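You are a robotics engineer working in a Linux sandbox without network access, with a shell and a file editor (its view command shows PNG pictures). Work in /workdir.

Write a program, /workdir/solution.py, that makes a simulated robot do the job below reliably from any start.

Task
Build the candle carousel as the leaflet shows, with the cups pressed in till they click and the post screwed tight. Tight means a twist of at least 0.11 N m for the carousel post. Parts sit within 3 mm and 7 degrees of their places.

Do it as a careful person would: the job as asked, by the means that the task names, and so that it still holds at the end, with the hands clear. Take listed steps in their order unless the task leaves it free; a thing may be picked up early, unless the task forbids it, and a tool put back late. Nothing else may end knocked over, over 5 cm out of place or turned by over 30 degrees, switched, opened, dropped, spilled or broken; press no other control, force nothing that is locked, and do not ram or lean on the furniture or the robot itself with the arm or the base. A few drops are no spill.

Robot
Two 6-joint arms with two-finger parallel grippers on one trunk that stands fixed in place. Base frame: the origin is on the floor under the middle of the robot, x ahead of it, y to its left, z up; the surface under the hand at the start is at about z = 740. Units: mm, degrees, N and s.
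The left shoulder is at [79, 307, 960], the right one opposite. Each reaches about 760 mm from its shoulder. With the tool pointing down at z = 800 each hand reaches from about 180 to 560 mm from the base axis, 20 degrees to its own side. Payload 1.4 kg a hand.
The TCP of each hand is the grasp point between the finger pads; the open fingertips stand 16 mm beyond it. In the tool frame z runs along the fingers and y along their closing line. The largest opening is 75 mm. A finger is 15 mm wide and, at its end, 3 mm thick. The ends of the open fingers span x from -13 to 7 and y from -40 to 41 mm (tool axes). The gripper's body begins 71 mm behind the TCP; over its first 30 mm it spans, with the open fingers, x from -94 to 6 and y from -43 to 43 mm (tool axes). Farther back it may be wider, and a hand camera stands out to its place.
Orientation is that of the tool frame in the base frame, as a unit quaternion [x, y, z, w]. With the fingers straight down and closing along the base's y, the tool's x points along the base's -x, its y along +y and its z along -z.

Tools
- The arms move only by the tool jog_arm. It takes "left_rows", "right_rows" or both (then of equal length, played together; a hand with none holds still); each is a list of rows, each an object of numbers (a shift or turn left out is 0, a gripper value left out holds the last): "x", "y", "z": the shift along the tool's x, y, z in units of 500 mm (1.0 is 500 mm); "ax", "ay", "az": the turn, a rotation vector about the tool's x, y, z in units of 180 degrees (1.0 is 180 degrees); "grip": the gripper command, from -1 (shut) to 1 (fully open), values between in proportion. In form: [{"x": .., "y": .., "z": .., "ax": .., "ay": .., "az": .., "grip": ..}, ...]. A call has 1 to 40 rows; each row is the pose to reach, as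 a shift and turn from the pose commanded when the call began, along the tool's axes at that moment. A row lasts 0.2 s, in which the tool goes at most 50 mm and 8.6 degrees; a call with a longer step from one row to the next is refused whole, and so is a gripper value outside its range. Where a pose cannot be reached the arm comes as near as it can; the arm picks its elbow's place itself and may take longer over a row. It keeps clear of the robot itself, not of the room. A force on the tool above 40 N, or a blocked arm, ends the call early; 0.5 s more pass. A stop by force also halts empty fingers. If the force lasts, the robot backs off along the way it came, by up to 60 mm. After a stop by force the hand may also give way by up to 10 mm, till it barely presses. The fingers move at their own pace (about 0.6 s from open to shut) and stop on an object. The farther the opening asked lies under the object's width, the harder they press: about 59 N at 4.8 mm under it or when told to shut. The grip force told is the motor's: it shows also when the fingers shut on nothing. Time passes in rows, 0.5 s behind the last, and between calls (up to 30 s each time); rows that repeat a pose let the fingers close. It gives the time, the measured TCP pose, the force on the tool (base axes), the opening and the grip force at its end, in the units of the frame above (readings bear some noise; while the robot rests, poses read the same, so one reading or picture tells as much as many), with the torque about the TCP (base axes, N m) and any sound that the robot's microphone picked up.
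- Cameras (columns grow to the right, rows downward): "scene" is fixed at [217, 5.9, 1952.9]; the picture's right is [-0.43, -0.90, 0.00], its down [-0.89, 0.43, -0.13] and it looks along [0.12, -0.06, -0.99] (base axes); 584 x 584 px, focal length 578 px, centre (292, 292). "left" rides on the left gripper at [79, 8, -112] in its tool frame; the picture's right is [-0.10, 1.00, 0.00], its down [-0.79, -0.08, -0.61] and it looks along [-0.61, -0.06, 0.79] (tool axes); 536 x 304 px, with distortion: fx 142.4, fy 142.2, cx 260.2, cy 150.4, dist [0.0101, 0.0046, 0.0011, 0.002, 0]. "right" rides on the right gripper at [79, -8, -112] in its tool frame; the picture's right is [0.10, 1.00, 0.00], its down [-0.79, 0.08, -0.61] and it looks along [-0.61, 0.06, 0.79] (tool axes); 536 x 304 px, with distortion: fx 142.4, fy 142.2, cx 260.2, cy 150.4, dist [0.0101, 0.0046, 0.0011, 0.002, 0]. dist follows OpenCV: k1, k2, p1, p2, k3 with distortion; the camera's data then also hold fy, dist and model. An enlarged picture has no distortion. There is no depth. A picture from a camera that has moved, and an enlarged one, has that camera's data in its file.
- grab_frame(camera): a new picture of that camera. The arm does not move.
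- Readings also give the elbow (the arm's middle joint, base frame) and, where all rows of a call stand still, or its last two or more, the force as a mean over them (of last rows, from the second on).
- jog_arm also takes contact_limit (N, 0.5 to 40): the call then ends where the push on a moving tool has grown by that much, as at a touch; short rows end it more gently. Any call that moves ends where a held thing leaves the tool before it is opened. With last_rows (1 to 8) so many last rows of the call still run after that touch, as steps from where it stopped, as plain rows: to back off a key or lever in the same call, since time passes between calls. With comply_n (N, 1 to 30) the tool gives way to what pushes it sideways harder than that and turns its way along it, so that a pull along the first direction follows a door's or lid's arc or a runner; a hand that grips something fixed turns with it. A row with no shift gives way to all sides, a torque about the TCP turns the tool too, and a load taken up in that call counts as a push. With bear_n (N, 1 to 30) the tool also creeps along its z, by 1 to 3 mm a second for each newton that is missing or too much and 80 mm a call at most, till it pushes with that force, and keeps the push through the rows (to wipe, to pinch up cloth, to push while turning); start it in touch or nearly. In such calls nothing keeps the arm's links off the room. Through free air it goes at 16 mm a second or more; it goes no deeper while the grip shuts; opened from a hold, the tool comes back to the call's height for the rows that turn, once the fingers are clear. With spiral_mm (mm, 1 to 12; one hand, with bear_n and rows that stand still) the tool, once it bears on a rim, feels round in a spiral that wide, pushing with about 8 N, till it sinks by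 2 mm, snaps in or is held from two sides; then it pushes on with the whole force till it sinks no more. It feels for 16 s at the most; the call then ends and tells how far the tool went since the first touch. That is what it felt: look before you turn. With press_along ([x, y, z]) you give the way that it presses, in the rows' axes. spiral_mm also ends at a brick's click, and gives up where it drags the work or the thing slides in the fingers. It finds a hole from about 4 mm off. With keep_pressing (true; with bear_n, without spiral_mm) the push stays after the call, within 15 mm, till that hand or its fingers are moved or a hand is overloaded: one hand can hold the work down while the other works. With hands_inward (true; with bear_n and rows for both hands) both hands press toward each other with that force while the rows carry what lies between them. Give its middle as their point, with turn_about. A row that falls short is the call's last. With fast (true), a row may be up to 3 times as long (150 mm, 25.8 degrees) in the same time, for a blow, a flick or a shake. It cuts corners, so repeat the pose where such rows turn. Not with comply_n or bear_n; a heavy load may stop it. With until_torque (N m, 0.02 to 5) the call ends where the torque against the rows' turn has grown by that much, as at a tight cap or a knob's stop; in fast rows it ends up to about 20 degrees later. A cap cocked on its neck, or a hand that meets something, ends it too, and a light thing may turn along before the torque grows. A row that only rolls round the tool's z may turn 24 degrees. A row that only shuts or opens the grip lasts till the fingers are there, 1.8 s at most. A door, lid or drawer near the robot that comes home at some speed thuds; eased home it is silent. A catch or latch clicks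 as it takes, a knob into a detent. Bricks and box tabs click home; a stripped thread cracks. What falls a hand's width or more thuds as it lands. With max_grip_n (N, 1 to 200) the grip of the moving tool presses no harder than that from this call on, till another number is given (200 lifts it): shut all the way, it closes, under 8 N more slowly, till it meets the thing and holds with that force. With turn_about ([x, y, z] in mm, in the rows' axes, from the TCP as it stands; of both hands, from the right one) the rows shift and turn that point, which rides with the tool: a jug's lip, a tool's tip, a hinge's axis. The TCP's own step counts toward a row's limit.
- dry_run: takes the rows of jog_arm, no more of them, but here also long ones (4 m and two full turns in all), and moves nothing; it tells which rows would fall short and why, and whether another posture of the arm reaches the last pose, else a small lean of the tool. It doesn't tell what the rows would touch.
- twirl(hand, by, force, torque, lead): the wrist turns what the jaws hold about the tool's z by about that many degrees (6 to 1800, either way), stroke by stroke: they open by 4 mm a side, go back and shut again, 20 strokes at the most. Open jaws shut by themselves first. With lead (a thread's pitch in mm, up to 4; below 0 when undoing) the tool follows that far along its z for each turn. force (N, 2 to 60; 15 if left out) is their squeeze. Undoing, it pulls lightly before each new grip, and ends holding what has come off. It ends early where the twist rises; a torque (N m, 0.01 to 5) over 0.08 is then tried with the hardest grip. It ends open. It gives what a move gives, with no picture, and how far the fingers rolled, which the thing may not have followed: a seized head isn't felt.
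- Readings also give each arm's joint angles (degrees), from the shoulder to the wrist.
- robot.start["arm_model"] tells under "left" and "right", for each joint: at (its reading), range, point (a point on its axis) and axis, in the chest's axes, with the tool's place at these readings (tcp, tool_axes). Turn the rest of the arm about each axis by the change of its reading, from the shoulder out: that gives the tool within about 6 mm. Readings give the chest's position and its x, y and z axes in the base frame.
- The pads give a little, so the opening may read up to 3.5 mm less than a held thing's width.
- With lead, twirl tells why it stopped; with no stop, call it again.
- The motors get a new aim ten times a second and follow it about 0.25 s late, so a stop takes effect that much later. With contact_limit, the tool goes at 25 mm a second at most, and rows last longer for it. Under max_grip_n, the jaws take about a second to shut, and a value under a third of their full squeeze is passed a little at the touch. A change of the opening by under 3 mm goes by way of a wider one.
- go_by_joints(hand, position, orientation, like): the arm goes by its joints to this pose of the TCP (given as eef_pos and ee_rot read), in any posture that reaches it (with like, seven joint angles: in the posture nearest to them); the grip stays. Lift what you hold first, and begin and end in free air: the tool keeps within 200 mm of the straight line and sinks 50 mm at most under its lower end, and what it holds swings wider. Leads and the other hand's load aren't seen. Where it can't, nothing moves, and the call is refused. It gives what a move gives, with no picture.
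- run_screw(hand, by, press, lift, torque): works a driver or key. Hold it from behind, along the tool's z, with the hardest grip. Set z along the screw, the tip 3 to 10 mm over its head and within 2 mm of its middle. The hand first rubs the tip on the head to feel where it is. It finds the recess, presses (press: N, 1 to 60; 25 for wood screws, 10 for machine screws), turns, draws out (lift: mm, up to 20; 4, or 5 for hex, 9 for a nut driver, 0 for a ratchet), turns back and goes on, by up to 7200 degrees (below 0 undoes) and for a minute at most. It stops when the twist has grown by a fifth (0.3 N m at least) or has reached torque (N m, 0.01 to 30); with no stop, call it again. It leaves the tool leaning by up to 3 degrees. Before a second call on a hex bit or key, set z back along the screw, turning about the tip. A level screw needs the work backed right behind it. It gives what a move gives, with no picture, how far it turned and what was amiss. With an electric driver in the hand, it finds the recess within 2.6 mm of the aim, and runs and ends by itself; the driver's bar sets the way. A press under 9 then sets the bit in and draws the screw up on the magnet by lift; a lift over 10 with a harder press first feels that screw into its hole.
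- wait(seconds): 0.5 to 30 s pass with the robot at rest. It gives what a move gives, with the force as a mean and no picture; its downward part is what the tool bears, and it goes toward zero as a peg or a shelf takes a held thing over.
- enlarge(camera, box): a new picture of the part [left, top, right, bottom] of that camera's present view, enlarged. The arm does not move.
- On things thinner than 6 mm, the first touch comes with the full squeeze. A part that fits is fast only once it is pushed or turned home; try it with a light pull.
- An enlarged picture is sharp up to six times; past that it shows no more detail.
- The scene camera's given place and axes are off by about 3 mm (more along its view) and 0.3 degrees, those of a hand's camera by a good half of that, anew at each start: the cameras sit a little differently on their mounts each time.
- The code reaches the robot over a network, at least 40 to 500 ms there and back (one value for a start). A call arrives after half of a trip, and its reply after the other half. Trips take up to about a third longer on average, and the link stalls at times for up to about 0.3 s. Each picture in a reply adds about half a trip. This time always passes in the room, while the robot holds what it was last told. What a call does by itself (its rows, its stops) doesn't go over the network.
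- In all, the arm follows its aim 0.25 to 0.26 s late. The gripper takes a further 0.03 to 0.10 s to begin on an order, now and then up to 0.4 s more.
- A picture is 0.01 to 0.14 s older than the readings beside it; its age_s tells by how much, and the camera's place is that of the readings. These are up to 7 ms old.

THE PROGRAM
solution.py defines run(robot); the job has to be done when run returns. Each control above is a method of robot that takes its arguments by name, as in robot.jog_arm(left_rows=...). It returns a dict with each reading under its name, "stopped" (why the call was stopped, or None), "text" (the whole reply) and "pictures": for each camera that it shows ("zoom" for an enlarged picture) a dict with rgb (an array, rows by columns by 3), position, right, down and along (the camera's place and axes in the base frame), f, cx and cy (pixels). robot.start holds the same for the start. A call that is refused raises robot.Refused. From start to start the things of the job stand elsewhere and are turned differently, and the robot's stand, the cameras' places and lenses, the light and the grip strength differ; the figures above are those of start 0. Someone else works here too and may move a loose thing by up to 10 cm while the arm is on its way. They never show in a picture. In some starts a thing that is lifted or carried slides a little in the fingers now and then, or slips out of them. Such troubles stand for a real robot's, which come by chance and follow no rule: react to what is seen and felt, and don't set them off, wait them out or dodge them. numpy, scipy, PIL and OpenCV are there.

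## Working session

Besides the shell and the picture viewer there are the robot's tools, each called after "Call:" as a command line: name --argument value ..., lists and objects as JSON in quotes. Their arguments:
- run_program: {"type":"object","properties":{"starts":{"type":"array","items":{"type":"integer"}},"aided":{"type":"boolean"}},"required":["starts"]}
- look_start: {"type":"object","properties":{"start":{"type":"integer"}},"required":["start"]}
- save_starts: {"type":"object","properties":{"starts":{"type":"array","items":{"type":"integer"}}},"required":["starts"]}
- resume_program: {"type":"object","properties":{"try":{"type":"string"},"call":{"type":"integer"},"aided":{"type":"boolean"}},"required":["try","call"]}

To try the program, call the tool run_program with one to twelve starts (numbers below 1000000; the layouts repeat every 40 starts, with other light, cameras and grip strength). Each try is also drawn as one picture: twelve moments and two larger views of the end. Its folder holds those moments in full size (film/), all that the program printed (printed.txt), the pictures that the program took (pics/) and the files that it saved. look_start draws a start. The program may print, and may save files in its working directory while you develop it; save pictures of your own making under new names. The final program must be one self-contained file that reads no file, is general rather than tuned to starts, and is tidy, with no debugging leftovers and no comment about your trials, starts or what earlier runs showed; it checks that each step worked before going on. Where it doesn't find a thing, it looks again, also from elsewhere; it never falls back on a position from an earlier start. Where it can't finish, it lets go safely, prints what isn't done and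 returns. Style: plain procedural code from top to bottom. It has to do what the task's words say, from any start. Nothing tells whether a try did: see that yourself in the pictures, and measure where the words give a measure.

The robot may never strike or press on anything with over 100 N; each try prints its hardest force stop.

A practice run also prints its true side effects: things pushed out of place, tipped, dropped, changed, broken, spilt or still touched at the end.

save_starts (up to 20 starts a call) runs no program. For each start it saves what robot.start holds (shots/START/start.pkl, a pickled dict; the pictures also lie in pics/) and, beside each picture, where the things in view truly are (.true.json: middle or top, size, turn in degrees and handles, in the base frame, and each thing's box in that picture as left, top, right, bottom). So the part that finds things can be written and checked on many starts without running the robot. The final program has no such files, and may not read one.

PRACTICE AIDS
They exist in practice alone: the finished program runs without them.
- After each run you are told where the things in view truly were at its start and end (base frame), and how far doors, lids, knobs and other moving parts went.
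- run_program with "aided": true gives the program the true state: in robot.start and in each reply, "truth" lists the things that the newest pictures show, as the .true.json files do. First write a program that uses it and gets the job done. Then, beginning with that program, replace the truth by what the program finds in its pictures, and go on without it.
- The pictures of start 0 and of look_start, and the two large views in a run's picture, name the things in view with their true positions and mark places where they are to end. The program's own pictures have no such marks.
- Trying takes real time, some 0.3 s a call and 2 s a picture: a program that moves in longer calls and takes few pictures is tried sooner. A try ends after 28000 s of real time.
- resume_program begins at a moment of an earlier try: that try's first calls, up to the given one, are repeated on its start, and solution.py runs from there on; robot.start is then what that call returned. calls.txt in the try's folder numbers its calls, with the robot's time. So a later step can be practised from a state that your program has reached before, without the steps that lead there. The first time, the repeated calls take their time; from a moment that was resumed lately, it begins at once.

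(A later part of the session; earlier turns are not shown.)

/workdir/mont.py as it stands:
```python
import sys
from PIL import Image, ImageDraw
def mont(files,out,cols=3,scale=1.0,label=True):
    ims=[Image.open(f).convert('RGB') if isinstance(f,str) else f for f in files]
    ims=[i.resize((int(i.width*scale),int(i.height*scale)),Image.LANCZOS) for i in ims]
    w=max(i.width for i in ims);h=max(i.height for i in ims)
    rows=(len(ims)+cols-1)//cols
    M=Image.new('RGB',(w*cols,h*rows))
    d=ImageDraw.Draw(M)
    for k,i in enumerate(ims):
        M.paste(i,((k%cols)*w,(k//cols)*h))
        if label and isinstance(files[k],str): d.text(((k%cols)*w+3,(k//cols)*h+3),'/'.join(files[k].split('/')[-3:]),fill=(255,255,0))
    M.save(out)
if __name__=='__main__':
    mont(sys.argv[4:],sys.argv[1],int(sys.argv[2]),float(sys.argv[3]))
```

```bash
cd /workdir; cat > lib0.py <<'EOF'
import numpy as np, pickle, time
from scipy.spatial.transform import Rotation as Rot
np.set_printoptions(precision=2,suppress=True,linewidth=170)
G={}
SIDE={'left':1.0,'right':-1.0}
def rx(a): return Rot.from_euler('x',a,degrees=True).as_matrix()
def ry(a): return Rot.from_euler('y',a,degrees=True).as_matrix()
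def rz(a): return Rot.from_euler('z',a,degrees=True).as_matrix()
T0=np.array([[0,0,1.],[0,1,0],[-1,0,0]])
DOWN=np.diag([-1.,1,-1])
def fk(hand,q):
    s=SIDE[hand]
    q1,q2,q4,q5,q6,q7=q
    R=rz(-s*q1);p=np.array([60,300*s,960.])+R@[20,0,0]
    R=R@ry(q2);p=p+R@[0,0,264]
    R=R@ry(q4-90);p=p+R@[245,0,60]
    R=R@ry(q5);p=p+R@[74,0,0]
    R=R@rz(s*(q6-90))@rx(-s*q7)
    return p+R@[166.3,0,-44],R@T0
LO=np.array([-148,-88,2,-88,2,-118.]);HI=np.array([173,118,175,88,178,118.])
def ik(hand,p,R):
    s=SIDE[hand]
    W=np.asarray(p)-44*R[:,0]-166.3*R[:,2]-[60,300*s,960]
    a=np.degrees(np.arctan2(W[1],W[0]))
    M=rz(-a)@R@T0.T
    th,b,c=Rot.from_matrix(M).as_euler('YZX',degrees=True)
    u=np.hypot(W[0],W[1])-20-74*np.cos(np.radians(th));v=W[2]+74*np.sin(np.radians(th))
    L=np.hypot(245,60);d=np.hypot(u,v)
    k=(d*d-264**2-L*L)/(2*264*L)
    if abs(k)>1: return None,-(d-264-L)
    e=np.arccos(k)
    q2=np.degrees(np.arctan2(u,v)-np.arctan2(L*np.sin(e),264+L*np.cos(e)))
    q4=np.degrees(e+np.arctan2(60,245))
    q=np.array([-s*a,q2,q4,th-q2-q4+90,90+s*b,-s*c])
    return q,min(np.min(q-LO),np.min(HI-q))
def note(r):
    if 'left_eef_pos' in r: G['r']=r
    return r
def pose(h):
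    r=G['r'];return np.array(r[h+'_eef_pos']),Rot.from_quat(r[h+'_ee_rot']).as_matrix()
def joints(h): return np.array(G['r'][h+'_joint angles'])[[0,1,3,4,5,6]]
def init(robot):
    G['robot']=robot;G['r']=robot.start;G['log']=[]
def rows_to(h,p,R,step=40,astep=7,grip=None):
    p0,R0=pose(h)
    d=R0.T@(np.asarray(p)-p0);w=Rot.from_matrix(R0.T@R).as_rotvec(degrees=True)
    n=int(max(1,np.ceil(np.linalg.norm(d)/step),np.ceil(np.linalg.norm(w)/astep)))
    rows=[]
    for i in range(1,n+1):
        t=i/n
        row=dict(zip(['x','y','z','ax','ay','az'],map(float,np.r_[d*t/500,w*t/180])))
        if grip is not None: row['grip']=grip/37.5-1
        rows.append(row)
    return rows
def move(h,p,R=None,step=40,grip=None,**kw):
    if R is None: R=pose(h)[1]
    while True:
        rows=rows_to(h,p,R,step,grip=grip)
        r=note(G['robot'].jog_arm(**{h+'_rows':rows[:40]},**kw))
        if r['stopped']: print('STOPPED',r['stopped'])
        if len(rows)<=40 or r['stopped']: return r
def goj(h,p,R):
    return note(G['robot'].go_by_joints(hand=h,position=[float(x) for x in p],orientation=[float(x) for x in Rot.from_matrix(R).as_quat()]))
def grip(h,w,**kw):
    return note(G['robot'].jog_arm(**{h+'_rows':[dict(grip=w/37.5-1)]},**kw))
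def cam_pose(h):
    p,R=pose(h);c=G['robot'].start['pictures'][h]
    if ('mount',h) not in G:
        p0=np.array(G['robot'].start[h+'_eef_pos']);R0=Rot.from_quat(G['robot'].start[h+'_ee_rot']).as_matrix()
        G['mount',h]=(R0.T@(c['position']-p0),R0.T@np.c_[c['right'],c['down'],c['along']])
    t,M=G['mount',h]
    return p+R@t,R@M
def look(cam,target,radius,tag=''):
    c=G['robot'].start['pictures'][cam]
    if cam=='scene': o,M=c['position'],np.c_[c['right'],c['down'],c['along']]
    else: o,M=cam_pose(cam)
    x=M.T@(np.asarray(target)-o)
    u=c['f']*x[0]/x[2]+c['cx'];v=c['f']*x[1]/x[2]+c['cy'];r=c['f']*radius/x[2]
    H,W=c['rgb'].shape[:2]
    box=[max(0,u-r),max(0,v-r),min(W,u+r),min(H,v+r)]
    return zoom(cam,box,tag)
def zoom(cam,box,tag=''):
    pic=G['robot'].enlarge(camera=cam,box=[float(b) for b in box])['pictures']['zoom']
    pic['cam']=cam;pic['tag']=tag;pic['reading']={k:v for k,v in G['r'].items() if k not in('pictures','text','arm_model')}
    G['log'].append(pic)
    return pic
def save(): pickle.dump(dict(log=G['log'],start=G['robot'].start),open('log.pkl','wb'))
def aim(h,target,dist,R):
    """TCP place so that the camera looks at target from dist with tool orientation R"""
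    t=np.array([79,8*SIDE[h],-112.7]);al=np.array([-0.61,-0.06*SIDE[h],0.79])
    return np.asarray(target)-R@(t+al*dist)
EOF
cat > e1.py <<'EOF'
def run(robot):
    init(robot)
    T=robot.start['truth']
    base=np.array([t for t in T if t['name']=='carousel base'][0]['centre']);base[2]=760
    rng=np.random.default_rng(1)
    for h in ['right','left']:
        o='left' if h=='right' else 'right'
        goj(o,[250,480*SIDE[o],1000],rz(30*SIDE[o])@ry(-20)@DOWN)
        look('scene',base,110,'base')
        n=0
        while n<22:
            az=np.degrees(np.arctan2(base[1]-300*SIDE[h],base[0]-60))
            R=rz(az)@ry(-rng.uniform(-15,45))@rx(rng.uniform(-30,30))@DOWN@rz(rng.uniform(-100,100))
            dist=rng.uniform(230,330)
            p=aim(h,base,dist,R)
            q,m=ik(h,p,R)
            c=p+R@[79,0,-112]
            if q is None or m<5 or p[2]<860 or c[2]<900 or p[0]>600: continue
            if p[2]<1000 and (p[1]>0 or c[1]>0) and p[1]<300: continue
            try: goj(h,p,R)
            except robot.Refused as e: print('refused',e);continue
            print(h,n,q,joints(h)-q,pose(h)[0]-p,fk(h,joints(h))[0]-pose(h)[0])
            look(h,base,105,'base');n+=1
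    save()
EOF
cat lib0.py e1.py > solution.py; python3 -c "
from lib0 import *
for h in SIDE:
    q=np.array([10,20,80,40,70,30.]);p,R=fk(h,q);print(ik(h,p,R))
print(fk('left',[-19.7, 6.4, 102.3, 71.2, 91.1, -19.6]),fk('right',[20.7, 22.9, 95.4, 62.0, 89.6, 20.5]))"
```

```text
(array([10., 20., 80., 40., 70., 30.]), np.float64(48.000000000000085))
(array([10., 20., 80., 40., 70., 30.]), np.float64(48.000000000000085))
(array([298.45, 404.44, 960.58]), array([[-1.  , -0.  , -0.  ],
       [-0.  ,  1.  ,  0.02],
       [ 0.  ,  0.02, -1.  ]])) (array([ 357.62, -169.83,  899.9 ]), array([[-1.  , -0.  , -0.01],
       [-0.  ,  1.  ,  0.  ],
       [ 0.01,  0.  , -1.  ]]))
```

Call:
run_program --starts '[0,4,9]' --aided true

```text
start 0: the program ran to its end; ended at 94 s after 93 calls; force stops 0; side effects: none; picture: runs/004_start0/film.png
truly, at the start (base frame, mm): carousel base middle [369.0, -172.0, 756.0], turned 15.0 degrees; small red candle middle [451.0, 220.0, 788.0], turned -109.0 degrees; small red candle middle [438.0, 182.0, 788.0], turned -109.0 degrees; small red candle middle [425.0, 145.0, 788.0], turned -109.0 degrees; small red candle middle [413.0, 107.0, 788.0], turned -109.0 degrees; rotor hub middle [326.0, -535.0, 762.0], turned -116.0 degrees; rotor vane middle [504.0, -337.0, 770.0], turned 0.0 degrees; rotor vane middle [423.0, -615.0, 750.0], turned 62.0 degrees; rotor vane middle [554.0, -455.0, 750.0], turned -167.0 degrees; rotor vane middle [611.0, -288.0, 750.0], turned 26.0 degrees; rotor vane middle [366.0, -365.0, 750.0], turned 78.0 degrees; rotor vane middle [573.0, -609.0, 750.0], turned -29.0 degrees; candle cup middle [284.0, 120.0, 754.0], turned -8.0 degrees; candle cup middle [606.0, -103.0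, 754.0], turned -114.0 degrees; candle cup middle [645.0, 92.0, 754.0], turned 111.0 degrees; candle cup middle [589.0, -170.0, 754.0], turned 166.0 degrees
truly, at the end (base frame, mm): carousel base middle [369.0, -172.0, 756.0], turned 15.0 degrees; small red candle middle [453.0, 216.0, 788.0], turned -106.0 degrees; small red candle middle [440.0, 178.0, 788.0], turned -109.0 degrees; small red candle middle [426.0, 141.0, 788.0], turned -109.0 degrees; small red candle middle [413.0, 103.0, 788.0], turned -111.0 degrees; rotor hub middle [326.0, -535.0, 762.0], turned -116.0 degrees; rotor vane middle [504.0, -337.0, 770.0], turned 0.0 degrees; rotor vane middle [423.0, -615.0, 750.0], turned 62.0 degrees; rotor vane middle [554.0, -455.0, 750.0], turned -167.0 degrees; rotor vane middle [611.0, -288.0, 750.0], turned 26.0 degrees; rotor vane middle [366.0, -365.0, 750.0], turned 78.0 degrees; rotor vane middle [573.0, -609.0, 750.0], turned -29.0 degrees; candle cup middle [284.0, 120.0, 754.0], turned -8.0 degrees; candle cup middle [606.0, -103.0, 754.0], turned -114.0 degrees; candle cup middle [645.0, 92.0, 754.0], turned 111.0 degrees; candle cup middle [589.0, -170.0, 754.0], turned 166.0 degrees
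53.89] [-0.48 -0.09  0.13 -0.26 -0.04  0.11] [3.76 1.58 0.49] [ 0.03 -0.   -0.28]
left 3 [46.42 50.68 62.56 57.23 60.03 67.94] [-0.22  0.82 -0.66  0.67  0.07 -0.24] [ 0.7   1.8  -4.55] [ 0.56 -0.14  0.49]
left 4 [57.86 38.87 83.12 38.11 82.67 77.61] [ 0.14  0.53 -0.32  0.19  0.03 -0.11] [-0.94 -0.27 -2.91] [-0.11 -0.16 -0.06]
left 5 [ 65.92  37.85  94.56  18.43 118.19 -86.93] [-0.02  0.55 -0.26  0.47 -0.09  0.03] [-0.13  0.78 -3.55] [-0.27  0.04 -0.52]
left 6 [ 58.08  54.02  54.56  59.03 101.58 -71.24] [-0.08 -0.62  0.64 -0.33 -0.08 -0.36] [0.46 0.72 2.35] [-0.13 -0.14  0.03]
left 7 [45.91 62.07 45.37 68.58 60.73 51.5 ] [-0.01 -0.67  0.83 -0.78  0.17 -0.1 ] [ 0.59 -0.47  1.57] [ 0.27  0.34 -0.05]
left 8 [ 68.56  37.5   80.88  50.92 103.73  44.01] [ 0.14  0.6  -0.68  0.68 -0.03  0.29] [-1.45 -0.82 -1.47] [ 0.22  0.48 -0.08]
left 9 [ 57.32  23.66 114.9    4.77  78.68  92.65] [-0.12  0.34 -0.3   0.03  0.22 -0.25] [ 2.15 -0.56 -0.86] [-0.15  0.32 -0.45]
left 10 [ 67.45  37.23  97.21  15.9  121.74 -81.82] [-0.05 -0.43  0.29 -0.2  -0.14  0.02] [ 0.34 -0.06  2.21] [-0.3   0.32 -0.2 ]
left 11 [  51.44   42.7    67.37   48.9    92.69 -103.03] [-0.04 -0.3  -0.07 -0.    0.21  0.33] [1.07 0.67 2.72] [-0.08 -0.21  0.57]
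left 12 [53.04 62.19 35.16 76.98 73.01 73.22] [-0.24 -0.29  0.64 -0.48 -0.01  0.08] [ 2.54  0.72 -0.07] [-0.61  0.17 -0.28]
left 13 [ 68.7   45.26  74.79  48.98 121.02 -27.68] [-0.    0.64 -0.49  0.42 -0.02  0.18] [-0.33  0.4  -3.05] [ 0.11 -0.23  0.19]
left 14 [  55.2    42.31   73.86   41.31   97.1  -101.37] [-0.1   0.49 -0.06  0.09  0.3  -0.03] [ 0.75  2.01 -4.26] [ 0.16 -0.3   0.34]
left 15 [ 67.56  52.43  60.87  58.56 119.96 -38.42] [ 0.04 -0.23  0.13  0.14 -0.16 -0.08] [-0.65  0.28  0.75] [-0.18  0.    0.23]
left 16 [49.64 38.56 81.25 46.55 69.17 45.08] [ 0.06  0.24 -0.15 -0.15  0.23  0.22] [ 0.55 -0.46 -1.89] [ 0.14 -0.35  0.56]
left 17 [51.2  62.51 36.92 78.89 75.61 26.98] [-0.   -0.81  0.88 -0.59 -0.01  0.22] [ 0.45 -0.25  2.36] [-0.28 -0.21  0.39]
left 18 [ 66.63  36.33 101.66   8.5  119.6  -88.9 ] [ 0.07  0.37 -0.36  0.4  -0.3   0.3 ] [-0.58 -0.56 -2.65] [-0.42 -0.36  0.11]
left 19 [52.59 54.79 45.7  69.83 70.   88.22] [ 0.11 -0.59  0.6  -0.43  0.3   0.18] [-0.52 -0.29  1.8 ] [0.34 0.14 0.16]
left 20 [ 52.01  29.55 103.49  16.01  69.52  92.52] [ 0.09  0.55 -0.49  0.29  0.38  0.08] [ 1.29 -0.76 -2.41] [-0.37 -0.07 -0.29]
left 21 [52.07 66.27 29.23 81.58 73.38 55.18] [ 0.03 -0.97  1.47 -0.88 -0.28  0.42] [-0.76 -1.03  2.23] [-0.09  0.18  0.05]

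start 4: the program ran to its end; ended at 69 s after 92 calls; force stops 1, the hardest at 40 N; side effects: carousel post is still touched; picture: runs/004_start4/film.png
truly, at the start (base frame, mm): carousel base middle [407.0, -97.0, 756.0], turned -149.0 degrees; small red candle middle [443.0, 262.0, 788.0], turned -102.0 degrees; small red candle middle [435.0, 223.0, 788.0], turned -102.0 degrees; small red candle middle [427.0, 184.0, 788.0], turned -102.0 degrees; small red candle middle [419.0, 145.0, 788.0], turned -102.0 degrees; rotor hub middle [258.0, -343.0, 762.0], turned -159.0 degrees; rotor vane middle [290.0, -470.0, 750.0], turned -137.0 degrees; rotor vane middle [203.0, -10.0, 750.0], turned 106.0 degrees; rotor vane middle [479.0, -313.0, 750.0], turned 160.0 degrees; rotor vane middle [377.0, -630.0, 750.0], turned -94.0 degrees; rotor vane middle [481.0, -424.0, 750.0], turned 77.0 degrees; rotor vane middle [404.0, -541.0, 770.0], turned -3.0 degrees; candle cup middle [275.0, 188.0, 754.0], turned 147.0 degrees; candle cup middle [523.0, 263.0, 754.0], turned -32.0 degrees; candle cup middle [432.0, 396.0, 754.0], turned -126.0 degrees; candle cup middle [242.0, -214.0, 754.0], turned 119.0 degrees
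truly, at the end (base frame, mm): carousel base middle [407.0, -97.0, 756.0], turned -149.0 degrees; small red candle middle [514.0, 189.0, 791.0], turned -110.0 degrees; small red candle middle [495.0, 153.0, 791.0], turned -108.0 degrees; small red candle middle [477.0, 117.0, 791.0], turned -116.0 degrees; small red candle middle [459.0, 82.0, 791.0], turned -117.0 degrees; rotor hub middle [258.0, -343.0, 762.0], turned -159.0 degrees; rotor vane middle [290.0, -470.0, 750.0], turned -137.0 degrees; rotor vane middle [203.0, -10.0, 750.0], turned 106.0 degrees; rotor vane middle [479.0, -313.0, 750.0], turned 160.0 degrees; rotor vane middle [377.0, -630.0, 750.0], turned -94.0 degrees; rotor vane middle [481.0, -424.0, 750.0], turned 77.0 degrees; rotor vane middle [404.0, -541.0, 770.0], turned -3.0 degrees; candle cup middle [275.0, 188.0, 754.0], turned 147.0 degrees; candle cup middle [523.0, 263.0, 754.0], turned -32.0 degrees; candle cup middle [432.0, 396.0, 754.0], turned -126.0 degrees; candle cup middle [242.0, -214.0, 754.0], turned 119.0 degrees
04  0.04 -0.35]
left 2 [37.63 41.66 78.53 50.75 59.9  66.97] [-0.33  0.14 -0.93  1.75 -0.1  -0.17] [-0.    2.56  2.65] [0.41 0.15 0.25]
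left 3 [50.01 31.14 95.81 33.13 82.7  77.71] [-0.01 -0.04 -1.11  0.27 -0.4   0.09] [ 2.02 -4.48  5.79] [ 0.49 -0.14  0.55]
left 4 [50.23 44.64 59.21 72.47 80.93 63.3 ] [-0.03 -0.34  0.29 -0.07  0.27 -0.  ] [0.36 1.1  0.89] [ 0.03 -0.04  0.14]
left 5 [37.13 50.71 66.73 59.05 60.68 50.53] [ 7.37 -4.21 -3.53  7.45  8.52  7.67] [-36.75 -22.19  34.57] [-0.48 -0.27 -0.02]
left 6 [ 61.69  29.75  93.3   46.5  103.92  45.1 ] [ 0.21  0.45 -0.4   0.5   0.18  0.5 ] [-1.42  0.11 -1.57] [ 0.21 -0.41  0.21]
left 7 [ 49.43  16.94 124.64   1.73  78.71  92.7 ] [ 0.57  0.36 -0.54 -0.33 -0.21 -0.2 ] [-2.01 -4.97  1.04] [-0.02 -0.23  0.51]
left 8 [44.8  48.09 61.34 64.98 72.98 72.92] [ 0.3  -0.39  0.26  0.12 -0.28  0.28] [-3.19 -1.04  2.33] [-0.11 -0.27  0.09]
left 9 [44.32 43.01 66.77 60.66 69.94 87.87] [ 0.18  0.59 -0.27  0.44  0.26 -0.27] [-2.14  0.01 -3.9 ] [ 0.48  0.34 -0.29]
left 10 [ 43.6   22.71 113.98  12.51  69.27  92.08] [ 0.2   0.39 -0.18 -0.11  0.43  0.02] [ 0.08 -1.15 -2.11] [ 0.18  0.14 -0.16]
left 11 [43.76 50.51 59.03 67.65 73.36 54.8 ] [-0.06 -0.21  0.07  0.25 -0.66  0.  ] [-1.5   0.34  2.33] [-0.05 -0.57  0.02]
left 12 [36.3  58.53 52.23 71.4  59.68 42.95] [-0.1  -1.83 -0.53 -0.5   0.22  0.15] [ 6.15 -3.61 15.1 ] [0.14 0.5  0.27]
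left 13 [ 53.69  35.24  87.92  37.34  88.93 102.78] [ 0.01  0.46 -1.12  0.26 -0.43 -0.08] [ 1.42 -4.18  2.51] [-0.06  0.11  0.01]
left 14 [45.78 45.57 65.14 59.39 73.47 93.93] [ 0.12 -0.47  0.26 -0.09  0.53  0.27] [0.24 0.08 1.73] [-0.09  0.22  0.16]
left 15 [46.76 59.12 41.79 79.09 78.28 63.  ] [-0.16 -0.02 -0.29  0.01 -0.38 -0.  ] [ 1.18 -0.26  1.25] [-0.05 -0.46  0.59]
left 16 [46.06 43.38 61.47 72.94 75.99 50.15] [ 0.24  0.02 -0.27  0.26  0.31  0.35] [-1.55 -0.77  0.44] [ 0.68 -0.04  0.29]
left 17 [46.1  35.15 77.11 60.73 76.21 49.58] [ 0.4   0.45 -0.41  0.37  0.19  0.22] [-1.95 -1.36 -1.49] [-0.1  -0.15 -0.09]
left 18 [50.25 34.23 87.99 39.87 82.1  89.69] [-0.15  0.47 -0.09  0.13 -0.3   0.01] [-0.27  0.73 -3.52] [0.18 0.04 0.43]
left 19 [58.35 44.31 69.17 62.29 99.42 54.25] [-0.05 -0.21  0.13  0.21 -0.22  0.05] [-1.08  0.86  0.79] [ 0.24 -0.02  0.26]
left 20 [39.42 28.57 91.81 44.62 61.82 72.08] [-0.22  0.53 -0.51 -0.12 -0.02 -0.18] [ 3.28 -0.06 -1.26] [-0.07 -0.42  0.02]
left 21 [37.58 60.32 44.79 78.93 63.04 39.7 ] [ 0.22 -0.92  0.01  0.27 -0.04  0.3 ] [-0.97 -1.41  7.46] [-0.26 -0.16 -0.21]

start 9: the program ran to its end; ended at 92 s after 92 calls; force stops 0; side effects: carousel post is still touched; picture: runs/004_start9/film.png
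truly, at the start (base frame, mm): carousel base middle [411.0, -81.0, 756.0], turned -111.0 degrees; small red candle middle [423.0, 278.0, 788.0], turned -99.0 degrees; small red candle middle [417.0, 238.0, 788.0], turned -99.0 degrees; small red candle middle [411.0, 198.0, 788.0], turned -99.0 degrees; small red candle middle [405.0, 159.0, 788.0], turned -99.0 degrees; rotor hub middle [233.0, -299.0, 762.0], turned -100.0 degrees; rotor vane middle [371.0, -232.0, 750.0], turned -23.0 degrees; rotor vane middle [295.0, -431.0, 750.0], turned -104.0 degrees; rotor vane middle [528.0, -480.0, 750.0], turned 12.0 degrees; rotor vane middle [362.0, -496.0, 750.0], turned 101.0 degrees; rotor vane middle [518.0, -589.0, 750.0], turned -154.0 degrees; rotor vane middle [552.0, -259.0, 750.0], turned 74.0 degrees; candle cup middle [590.0, 232.0, 754.0], turned 93.0 degrees; candle cup middle [500.0, 151.0, 754.0], turned 97.0 degrees; candle cup middle [220.0, -135.0, 754.0], turned -94.0 degrees; candle cup middle [508.0, 79.0, 754.0], turned 145.0 degrees
truly, at the end (base frame, mm): carousel base middle [411.0, -81.0, 756.0], turned -111.0 degrees; small red candle middle [448.0, 244.0, 791.0], turned -81.0 degrees; small red candle middle [442.0, 205.0, 791.0], turned -95.0 degrees; small red candle middle [440.0, 164.0, 791.0], turned -87.0 degrees; small red candle middle [433.0, 125.0, 791.0], turned -101.0 degrees; rotor hub middle [233.0, -299.0, 762.0], turned -100.0 degrees; rotor vane middle [371.0, -232.0, 750.0], turned -23.0 degrees; rotor vane middle [295.0, -431.0, 750.0], turned -104.0 degrees; rotor vane middle [528.0, -480.0, 750.0], turned 12.0 degrees; rotor vane middle [362.0, -496.0, 750.0], turned 101.0 degrees; rotor vane middle [518.0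, -589.0, 750.0], turned -154.0 degrees; rotor vane middle [552.0, -259.0, 750.0], turned 74.0 degrees; candle cup middle [590.0, 232.0, 754.0], turned 93.0 degrees; candle cup middle [500.0, 151.0, 754.0], turned 97.0 degrees; candle cup middle [220.0, -135.0, 754.0], turned -94.0 degrees; candle cup middle [508.0, 79.0, 754.0], turned 145.0 degrees
09  0.14]
left 2 [48.54 29.29 98.73 32.07 82.71 77.73] [-0.14 -0.49 -1.13 -0.47  1.19 -0.53] [ 9.6  -4.14  9.59] [-0.14  0.27 -0.6 ]
left 3 [48.76 41.93 63.86 70.52 80.93 63.33] [-0.26 -0.43  0.44 -0.32  0.07  0.07] [1.71 1.31 1.49] [ 0.02  0.02 -0.26]
left 4 [35.4  48.44 70.87 57.31 60.66 50.27] [-0.2  -3.44 -1.97 -3.01 -0.06 -0.17] [ 21.34 -12.82  34.97] [-0.3  -0.23 -0.34]
left 5 [ 60.49  27.91  96.13  45.59 103.98  45.4 ] [ 0.41  0.59 -0.23  0.11 -0.18  0.  ] [-3.33 -1.21 -3.27] [ 0.38 -0.31  0.33]
left 6 [ 47.95  15.24 126.97   1.1   78.72  92.71] [ 0.05  0.46 -0.27 -0.3   0.08 -0.11] [ 1.12 -1.78 -0.96] [-0.03  0.32 -0.1 ]
left 7 [43.22 45.5  65.92 63.02 72.97 72.84] [ 0.18 -0.5   0.48 -0.42  0.13  0.36] [-0.65 -0.57  1.03] [-0.11 -0.36  0.65]
left 8 [ 58.43  50.03  54.02  81.81 106.75  18.44] [ 0.17 -0.13 -0.02 -0.11 -0.05  0.06] [-0.64 -1.33  0.73] [-0.17 -0.09  0.04]
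left 9 [42.73 40.6  70.87 59.01 69.93 87.78] [-0.03  0.5  -0.37  0.29 -0.03 -0.38] [-0.49  0.6  -2.4 ] [ 0.48 -0.38  0.06]
left 10 [ 41.96  21.02 116.46  11.77  69.21  91.96] [ 0.14  0.48 -0.56  0.43 -0.01 -0.26] [ 0.12 -0.88 -1.61] [-0.28 -0.39  0.32]
left 11 [42.16 47.84 63.83 65.55 73.36 54.69] [-0.06 -0.34  0.57  0.15 -0.56  0.51] [-2.51  0.31  1.53] [ 0.01  0.38 -0.39]
left 12 [34.56 55.65 57.67 68.98 59.69 42.68] [-0.06 -0.25  0.33 -0.08  0.31  0.32] [0.34 0.78 0.5 ] [-0.11  0.32 -0.39]
left 13 [ 52.3   33.31  91.08  36.13  88.96 102.88] [ 0.1   0.39 -0.08 -0.13 -0.06  0.02] [-0.96 -1.08 -2.29] [ 0.26  0.29 -0.25]
left 14 [44.22 43.11 69.42 57.59 73.46 93.87] [ 0.08 -0.71  0.88 -0.69  0.34  0.23] [0.1  0.4  1.73] [-0.26  0.02 -0.39]
left 15 [45.23 55.31 48.97 75.74 78.28 62.96] [-0.23 -0.11 -0.07  0.06 -0.18  0.14] [1.23 0.22 1.55] [ 0.1   0.31 -0.19]
left 16 [44.5  40.77 65.92 71.12 75.99 50.09] [ 0.2   0.53 -0.82  0.68  0.01  0.21] [-1.   -0.88 -0.16] [ 0.07 -0.37 -0.02]
left 17 [44.54 32.97 80.58 59.45 76.2  49.52] [ 0.16  0.43 -0.28  0.25  0.1   0.18] [-0.85 -0.85 -1.79] [ 0.08  0.26 -0.02]
left 18 [48.78 32.28 91.13 38.68 82.11 89.72] [-0.08  0.52 -0.63  0.62 -0.01  0.08] [ 0.53 -0.07 -1.32] [ 0.19  0.24 -0.13]
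left 19 [57.05 42.01 73.14 60.65 99.43 54.45] [-0.05 -0.51  0.56 -0.55 -0.03 -0.05] [-0.06 -0.29  1.19] [0.48 0.19 0.11]
left 20 [37.71 26.67 94.66 43.78 61.76 71.85] [-0.41  0.53 -0.46  0.22 -0.06 -0.05] [ 3.01  0.82 -1.16] [ 0.19  0.31 -0.32]
left 21 [35.97 66.3  39.15 78.91 60.82 64.87] [ 0.03  0.    0.25 -0.41  0.38  0.03] [ 0.12 -0.09 -1.73] [ 0.54  0.29 -0.25]
```

```bash
cd /workdir; ls runs runs/004*; cat runs/004*/printed.txt | head -50
```

```text
runs:
002_start0
003_start0
004_start0
004_start4
004_start9

runs/004_start0:
calls.txt
film
film.png
log.pkl
pics
printed.txt
solution.py

runs/004_start4:
calls.txt
film
film.png
log.pkl
pics
printed.txt
solution.py

runs/004_start9:
calls.txt
film
film.png
log.pkl
pics
printed.txt
solution.py
right 0 [  9.86  15.56 108.11  66.6   72.63  23.48] [ 0.14 -0.06 -0.41  0.3   0.27 -0.08] [ 0.82 -0.43  1.72] [ 0.04  0.39 -0.25]
right 1 [ -1.5  -15.17 149.15  33.47  56.9   39.35] [ 0.2   0.47 -0.45  0.33  0.3  -0.35] [ 0.49 -0.19  0.18] [-0.06 -0.04 -0.5 ]
right 2 [ 42.67  13.9  122.75  46.43 120.67 -24.16] [ 0.03 -0.3   0.35 -0.23  0.03  0.36] [-0.79 -0.32 -0.12] [-0.05 -0.1   0.02]
right 3 [  9.61  19.94 103.69  66.57  84.13 -36.73] [-0.01 -0.24  0.31 -0.27  0.17  0.03] [-0.05 -0.88 -0.28] [-0.23  0.3   0.14]
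right 4 [ 25.64   8.26 120.25  50.09 101.25 -34.19] [ 0.06  0.24 -0.25  0.11 -0.25 -0.01] [ 0.29  0.86 -0.06] [-0.03  0.28 -0.25]
right 5 [ 17.65  14.58 106.1   62.49  96.74 -58.5 ] [ 0.25 -0.18  0.3  -0.29  0.46  0.3 ] [-0.22  0.13 -0.28] [ 0.01 -0.07  0.33]
right 6 [ -4.99   9.79 126.41  50.76  61.16  -6.37] [-0.01  0.41 -0.21  0.24  0.04 -0.23] [ 0.21 -0.21 -0.45] [-0.49 -0.06 -0.2 ]
right 7 [ 30.21 -18.81 145.52  38.65 103.52 -13.27] [-0.21  0.41 -0.22  0.25 -0.12  0.07] [-0.03 -0.26 -0.18] [-0.29 -0.26 -0.24]
right 8 [  3.89  24.72 108.43  59.68  63.29  30.76] [-0.09 -0.42  0.27 -0.08  0.11 -0.16] [-0.49 -0.91  1.  ] [-0.06  0.07 -0.18]
right 9 [  4.94 -26.38 157.91  18.84  84.66 -73.37] [-0.04  0.38 -0.21  0.06 -0.06 -0.03] [ 0.53 -0.16  0.06] [-0.2   0.2  -0.44]
right 10 [ 24.54 -27.77 153.88  22.41 106.   -83.16] [ 0.06  0.07  0.32 -0.41  0.1   0.36] [-0.42 -0.29 -1.38] [-0.08  0.07 -0.04]
right 11 [ 40.37  30.16  95.84  72.07 103.97  52.88] [-0.07 -0.26  0.26 -0.07  0.33 -0.08] [ 0.53 -1.58  0.8 ] [-0.27  0.04 -0.26]
right 12 [ 29.62  31.89  89.78  72.91 107.86 -54.33] [ 0.18 -0.09 -0.08 -0.01 -0.16  0.13] [-0.16  1.59  0.36] [0.03 0.02 0.1 ]
right 13 [  5.84   4.49 123.3   49.2   60.36  72.01] [ 0.26  0.61 -0.6   0.7   0.24 -0.31] [-0.48  0.42 -0.91] [0.03 0.14 0.13]
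right 14 [ 20.54  28.09  92.92  66.6   98.65 -83.25] [-0.04 -0.19  0.08 -0.2   0.05  0.05] [ 0.14 -0.17  0.24] [0.53 0.04 0.54]
right 15 [ 33.98  36.01  87.98  74.63 111.87 -44.69] [-0.08 -0.51  0.52 -0.43 -0.27 -0.51] [-0.44 -0.2   0.04] [ 0.08 -0.1   0.18]
right 16 [ 46.24 -21.92 153.56  27.08 127.61 -56.67] [-0.14  0.42 -0.46  0.42 -0.21  0.47] [ 0.08  0.47 -0.04] [ 0.08 -0.17  0.  ]
right 17 [15.36 25.3  91.02 78.95 73.31 50.1 ] [ 0.14 -0.4   0.38 -0.35  0.19  0.1 ] [-0.64  0.06  0.06] [0.07 0.04 0.01]
right 18 [ 1.69 24.06 97.44 79.01 67.87  7.03] [-0.09  0.54 -0.34 -0.11  0.13 -0.13] [ 1.74 -0.79 -1.9 ] [0.02 0.04 0.07]
right 19 [ 19.71   7.   123.93  47.6   86.91   8.68] [ 0.09  0.5  -0.53  0.1  -0.21  0.02] [ 1.    1.42 -0.13] [0.54 0.2  0.05]
right 20 [ 27.42   5.42 127.14  36.63  86.37  98.18] [-0.12  0.28 -0.04  0.27  0.03  0.12] [-0.48 -1.17 -1.08] [-0.13 -0.04 -0.42]
refused it found no way there; nothing moved
right 21 [ 35.12  29.23  94.41  72.66 112.22 -32.25] [-0.02 -0.33  0.39 -0.46 -0.22  0.15] [-0.39  0.24 -0.1 ] [-0.08  0.12 -0.42]
left 0 [54.58 42.66 76.06 45.82 77.62 62.95] [ 0.12 -0.26  0.34 -0.42 -0.12 -0.25] [-1.1  -1.26  1.33] [ 0.1   0.53 -0.48]
left 1 [60.76 49.58 53.77 73.13 92.17 31.36] [-0.16 -0.38  0.23 -0.03 -0.17  0.24] [0.21 0.41 1.92] [0.2  0.09 0.05]
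left 2 [45.78 52.99 53.37 69.46 60.14 53.89] [-0.48 -0.09  0.13 -0.26 -0.04  0.11] [3.76 1.58 0.49] [ 0.03 -0.   -0.28]
left 3 [46.42 50.68 62.56 57.23 60.03 67.94] [-0.22  0.82 -0.66  0.67  0.07 -0.24] [ 0.7   1.8  -4.55] [ 0.56 -0.14  0.49]
left 4 [57.86 38.87 83.12 38.11 82.67 77.61] [ 0.14  0.53 -0.32  0.19  0.03 -0.11] [-0.94 -0.27 -2.91] [-0.11 -0.16 -0.06]
left 5 [ 65.92  37.85  94.56  18.43 118.19 -86.93] [-0.02  0.55 -0.26  0.47 -0.09  0.03] [-0.13  0.78 -3.55] [-0.27  0.04 -0.52]
left 6 [ 58.08  54.02  54.56  59.03 101.58 -71.24] [-0.08 -0.62  0.64 -0.33 -0.08 -0.36] [0.46 0.72 2.35] [-0.13 -0.14  0.03]
left 7 [45.91 62.07 45.37 68.58 60.73 51.5 ] [-0.01 -0.67  0.83 -0.78  0.17 -0.1 ] [ 0.59 -0.47  1.57] [ 0.27  0.34 -0.05]
left 8 [ 68.56  37.5   80.88  50.92 103.73  44.01] [ 0.14  0.6  -0.68  0.68 -0.03  0.29] [-1.45 -0.82 -1.47] [ 0.22  0.48 -0.08]
left 9 [ 57.32  23.66 114.9    4.77  78.68  92.65] [-0.12  0.34 -0.3   0.03  0.22 -0.25] [ 2.15 -0.56 -0.86] [-0.15  0.32 -0.45]
left 10 [ 67.45  37.23  97.21  15.9  121.74 -81.82] [-0.05 -0.43  0.29 -0.2  -0.14  0.02] [ 0.34 -0.06  2.21] [-0.3   0.32 -0.2 ]
left 11 [  51.44   42.7    67.37   48.9    92.69 -103.03] [-0.04 -0.3  -0.07 -0.    0.21  0.33] [1.07 0.67 2.72] [-0.08 -0.21  0.57]
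left 12 [53.04 62.19 35.16 76.98 73.01 73.22] [-0.24 -0.29  0.64 -0.48 -0.01  0.08] [ 2.54  0.72 -0.07] [-0.61  0.17 -0.28]
left 13 [ 68.7   45.26  74.79  48.98 121.02 -27.68] [-0.    0.64 -0.49  0.42 -0.02  0.18] [-0.33  0.4  -3.05] [ 0.11 -0.23  0.19]
left 14 [  55.2    42.31   73.86   41.31   97.1  -101.37] [-0.1   0.49 -0.06  0.09  0.3  -0.03] [ 0.75  2.01 -4.26] [ 0.16 -0.3   0.34]
left 15 [ 67.56  52.43  60.87  58.56 119.96 -38.42] [ 0.04 -0.23  0.13  0.14 -0.16 -0.08] [-0.65  0.28  0.75] [-0.18  0.    0.23]
left 16 [49.64 38.56 81.25 46.55 69.17 45.08] [ 0.06  0.24 -0.15 -0.15  0.23  0.22] [ 0.55 -0.46 -1.89] [ 0.14 -0.35  0.56]
left 17 [51.2  62.51 36.92 78.89 75.61 26.98] [-0.   -0.81  0.88 -0.59 -0.01  0.22] [ 0.45 -0.25  2.36] [-0.28 -0.21  0.39]
left 18 [ 66.63  36.33 101.66   8.5  119.6  -88.9 ] [ 0.07  0.37 -0.36  0.4  -0.3   0.3 ] [-0.58 -0.56 -2.65] [-0.42 -0.36  0.11]
left 19 [52.59 54.79 45.7  69.83 70.   88.22] [ 0.11 -0.59  0.6  -0.43  0.3   0.18] [-0.52 -0.29  1.8 ] [0.34 0.14 0.16]
left 20 [ 52.01  29.55 103.49  16.01  69.52  92.52] [ 0.09  0.55 -0.49  0.29  0.38  0.08] [ 1.29 -0.76 -2.41] [-0.37 -0.07 -0.29]
left 21 [52.07 66.27 29.23 81.58 73.38 55.18] [ 0.03 -0.97  1.47 -0.88 -0.28  0.42] [-0.76 -1.03  2.23] [-0.09  0.18  0.05]
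right 0 [19.91 29.2  88.77 71.62 72.25 25.78] [ 0.19 -0.2   0.33 -0.12  0.05  0.02] [-1.34  0.27 -0.18] [-0.14  0.15  0.  ]
right 1 [ 12.69  -0.94 137.7   26.8   58.49  46.63] [ 0.01  0.44 -0.4   0.1   0.21 -0.33] [ 0.88 -0.01 -0.52] [ 0.55 -0.22 -0.22]
right 2 [ 46.74  25.57 106.26  49.   120.8  -28.53] [-0.04 -0.37  0.24 -0.   -0.2   0.03] [-0.62 -0.37  0.88] [-0.15 -0.09 -0.08]
right 3 [ 19.59  33.92  82.81  73.25  83.75 -34.59] [-0.29 -0.02 -0.01  0.05 -0.05  0.19] [ 0.33 -1.48  0.12] [-0.11  0.02  0.1 ]
right 4 [ 32.88  21.89 102.61  53.98 101.23 -34.79] [-0.08  0.31 -0.41  0.12 -0.53 -0.11] [ 0.51  1.3  -0.96] [0.1  0.25 0.32]
```

```bash
cd /workdir; python3 - <<'EOF'
import pickle
from PIL import Image
from mont import mont
L=pickle.load(open('runs/004_start0/log.pkl','rb'))['log']
mont([Image.fromarray(L[i]['rgb']) for i in [1,2,3,4,5,6,24,25,26]],'v/a.png',3)
EOF
```

```text
(no output)
```

View /workdir/v/a.png

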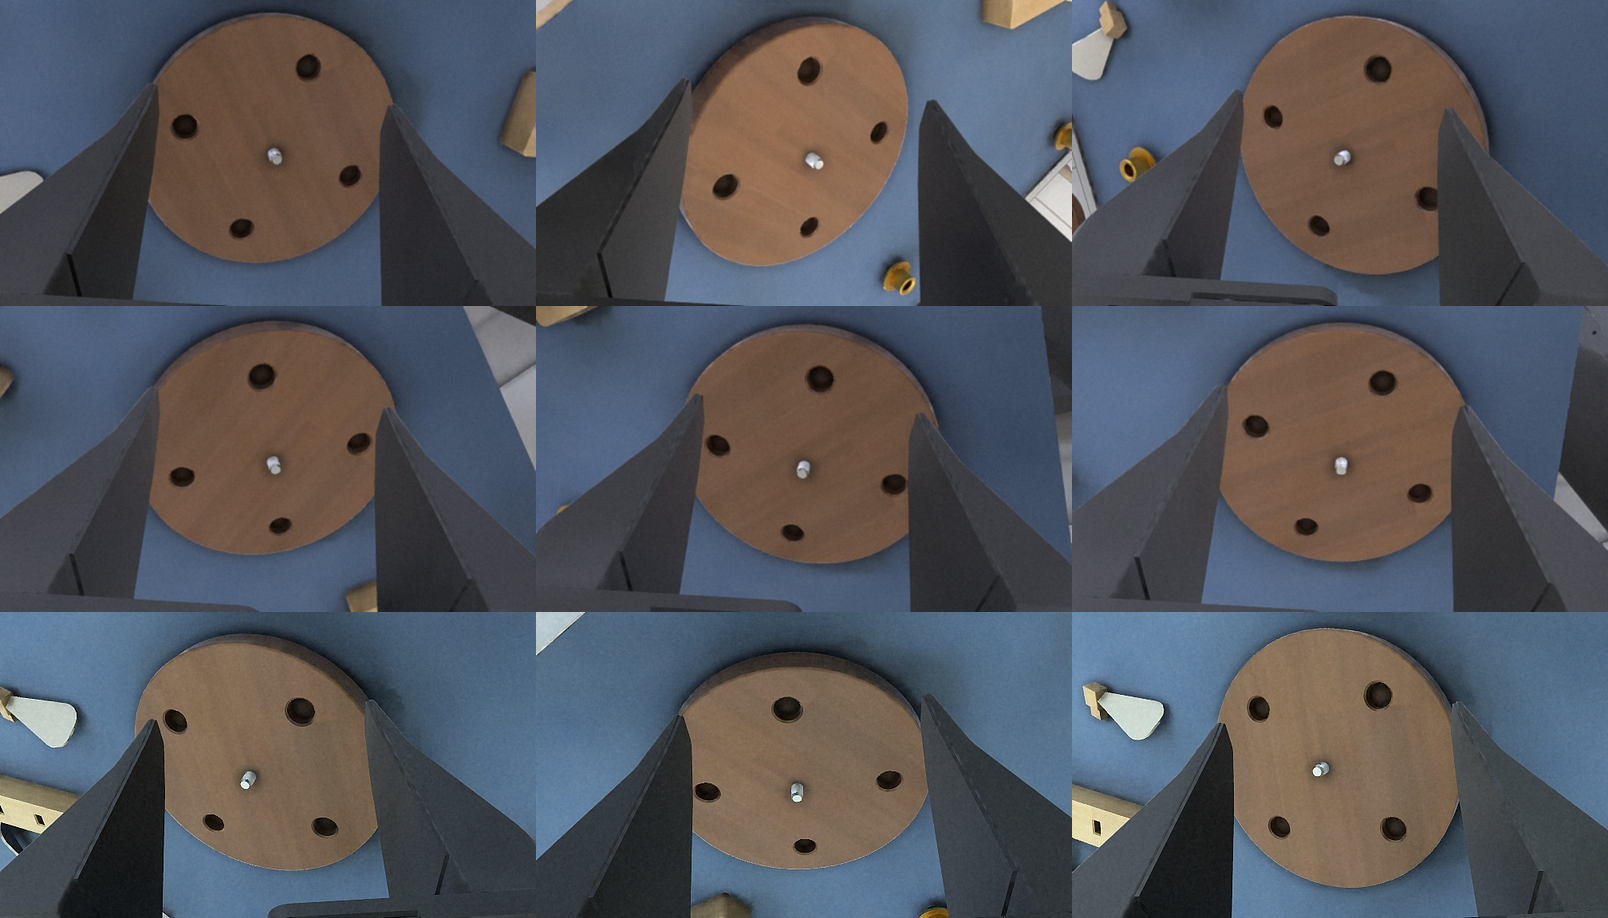

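```bash
cd /workdir; cat > e2.py <<'EOF'
def run(robot):
    init(robot)
    T=robot.start['truth']
    for h in SIDE:
        p,R=pose(h)
        move(h,[p[0]-30,p[1],1020],ry(-15)@R)
        goj(h,[200,560*SIDE[h],1020],rz(60*SIDE[h])@ry(-15)@DOWN)
    r=robot.grab_frame(camera='scene');T=r['truth'];G['log'].append(dict(r['pictures']['scene'],tag='all',truth=T))
    C=[t for t in T if 'red' in t['name']]
    if len(C)==4:
        a=np.array(C[0]['centre']);b=np.array(C[3]['centre']);u=(b-a)/120
        look('scene',b+u*55+[0,0,40],110,'post');look('scene',b+u*55+[0,0,110],50,'post');look('scene',b+u*40+[0,0,-10],50,'post')
    for t in T:
        if 'red' in t['name']: continue
        p=look('scene',t['centre'],max(t['size'])*.6,t['name']);p['truth']=t
    save()
EOF
cat lib0.py e2.py > solution.py
```

```text
(no output)
```

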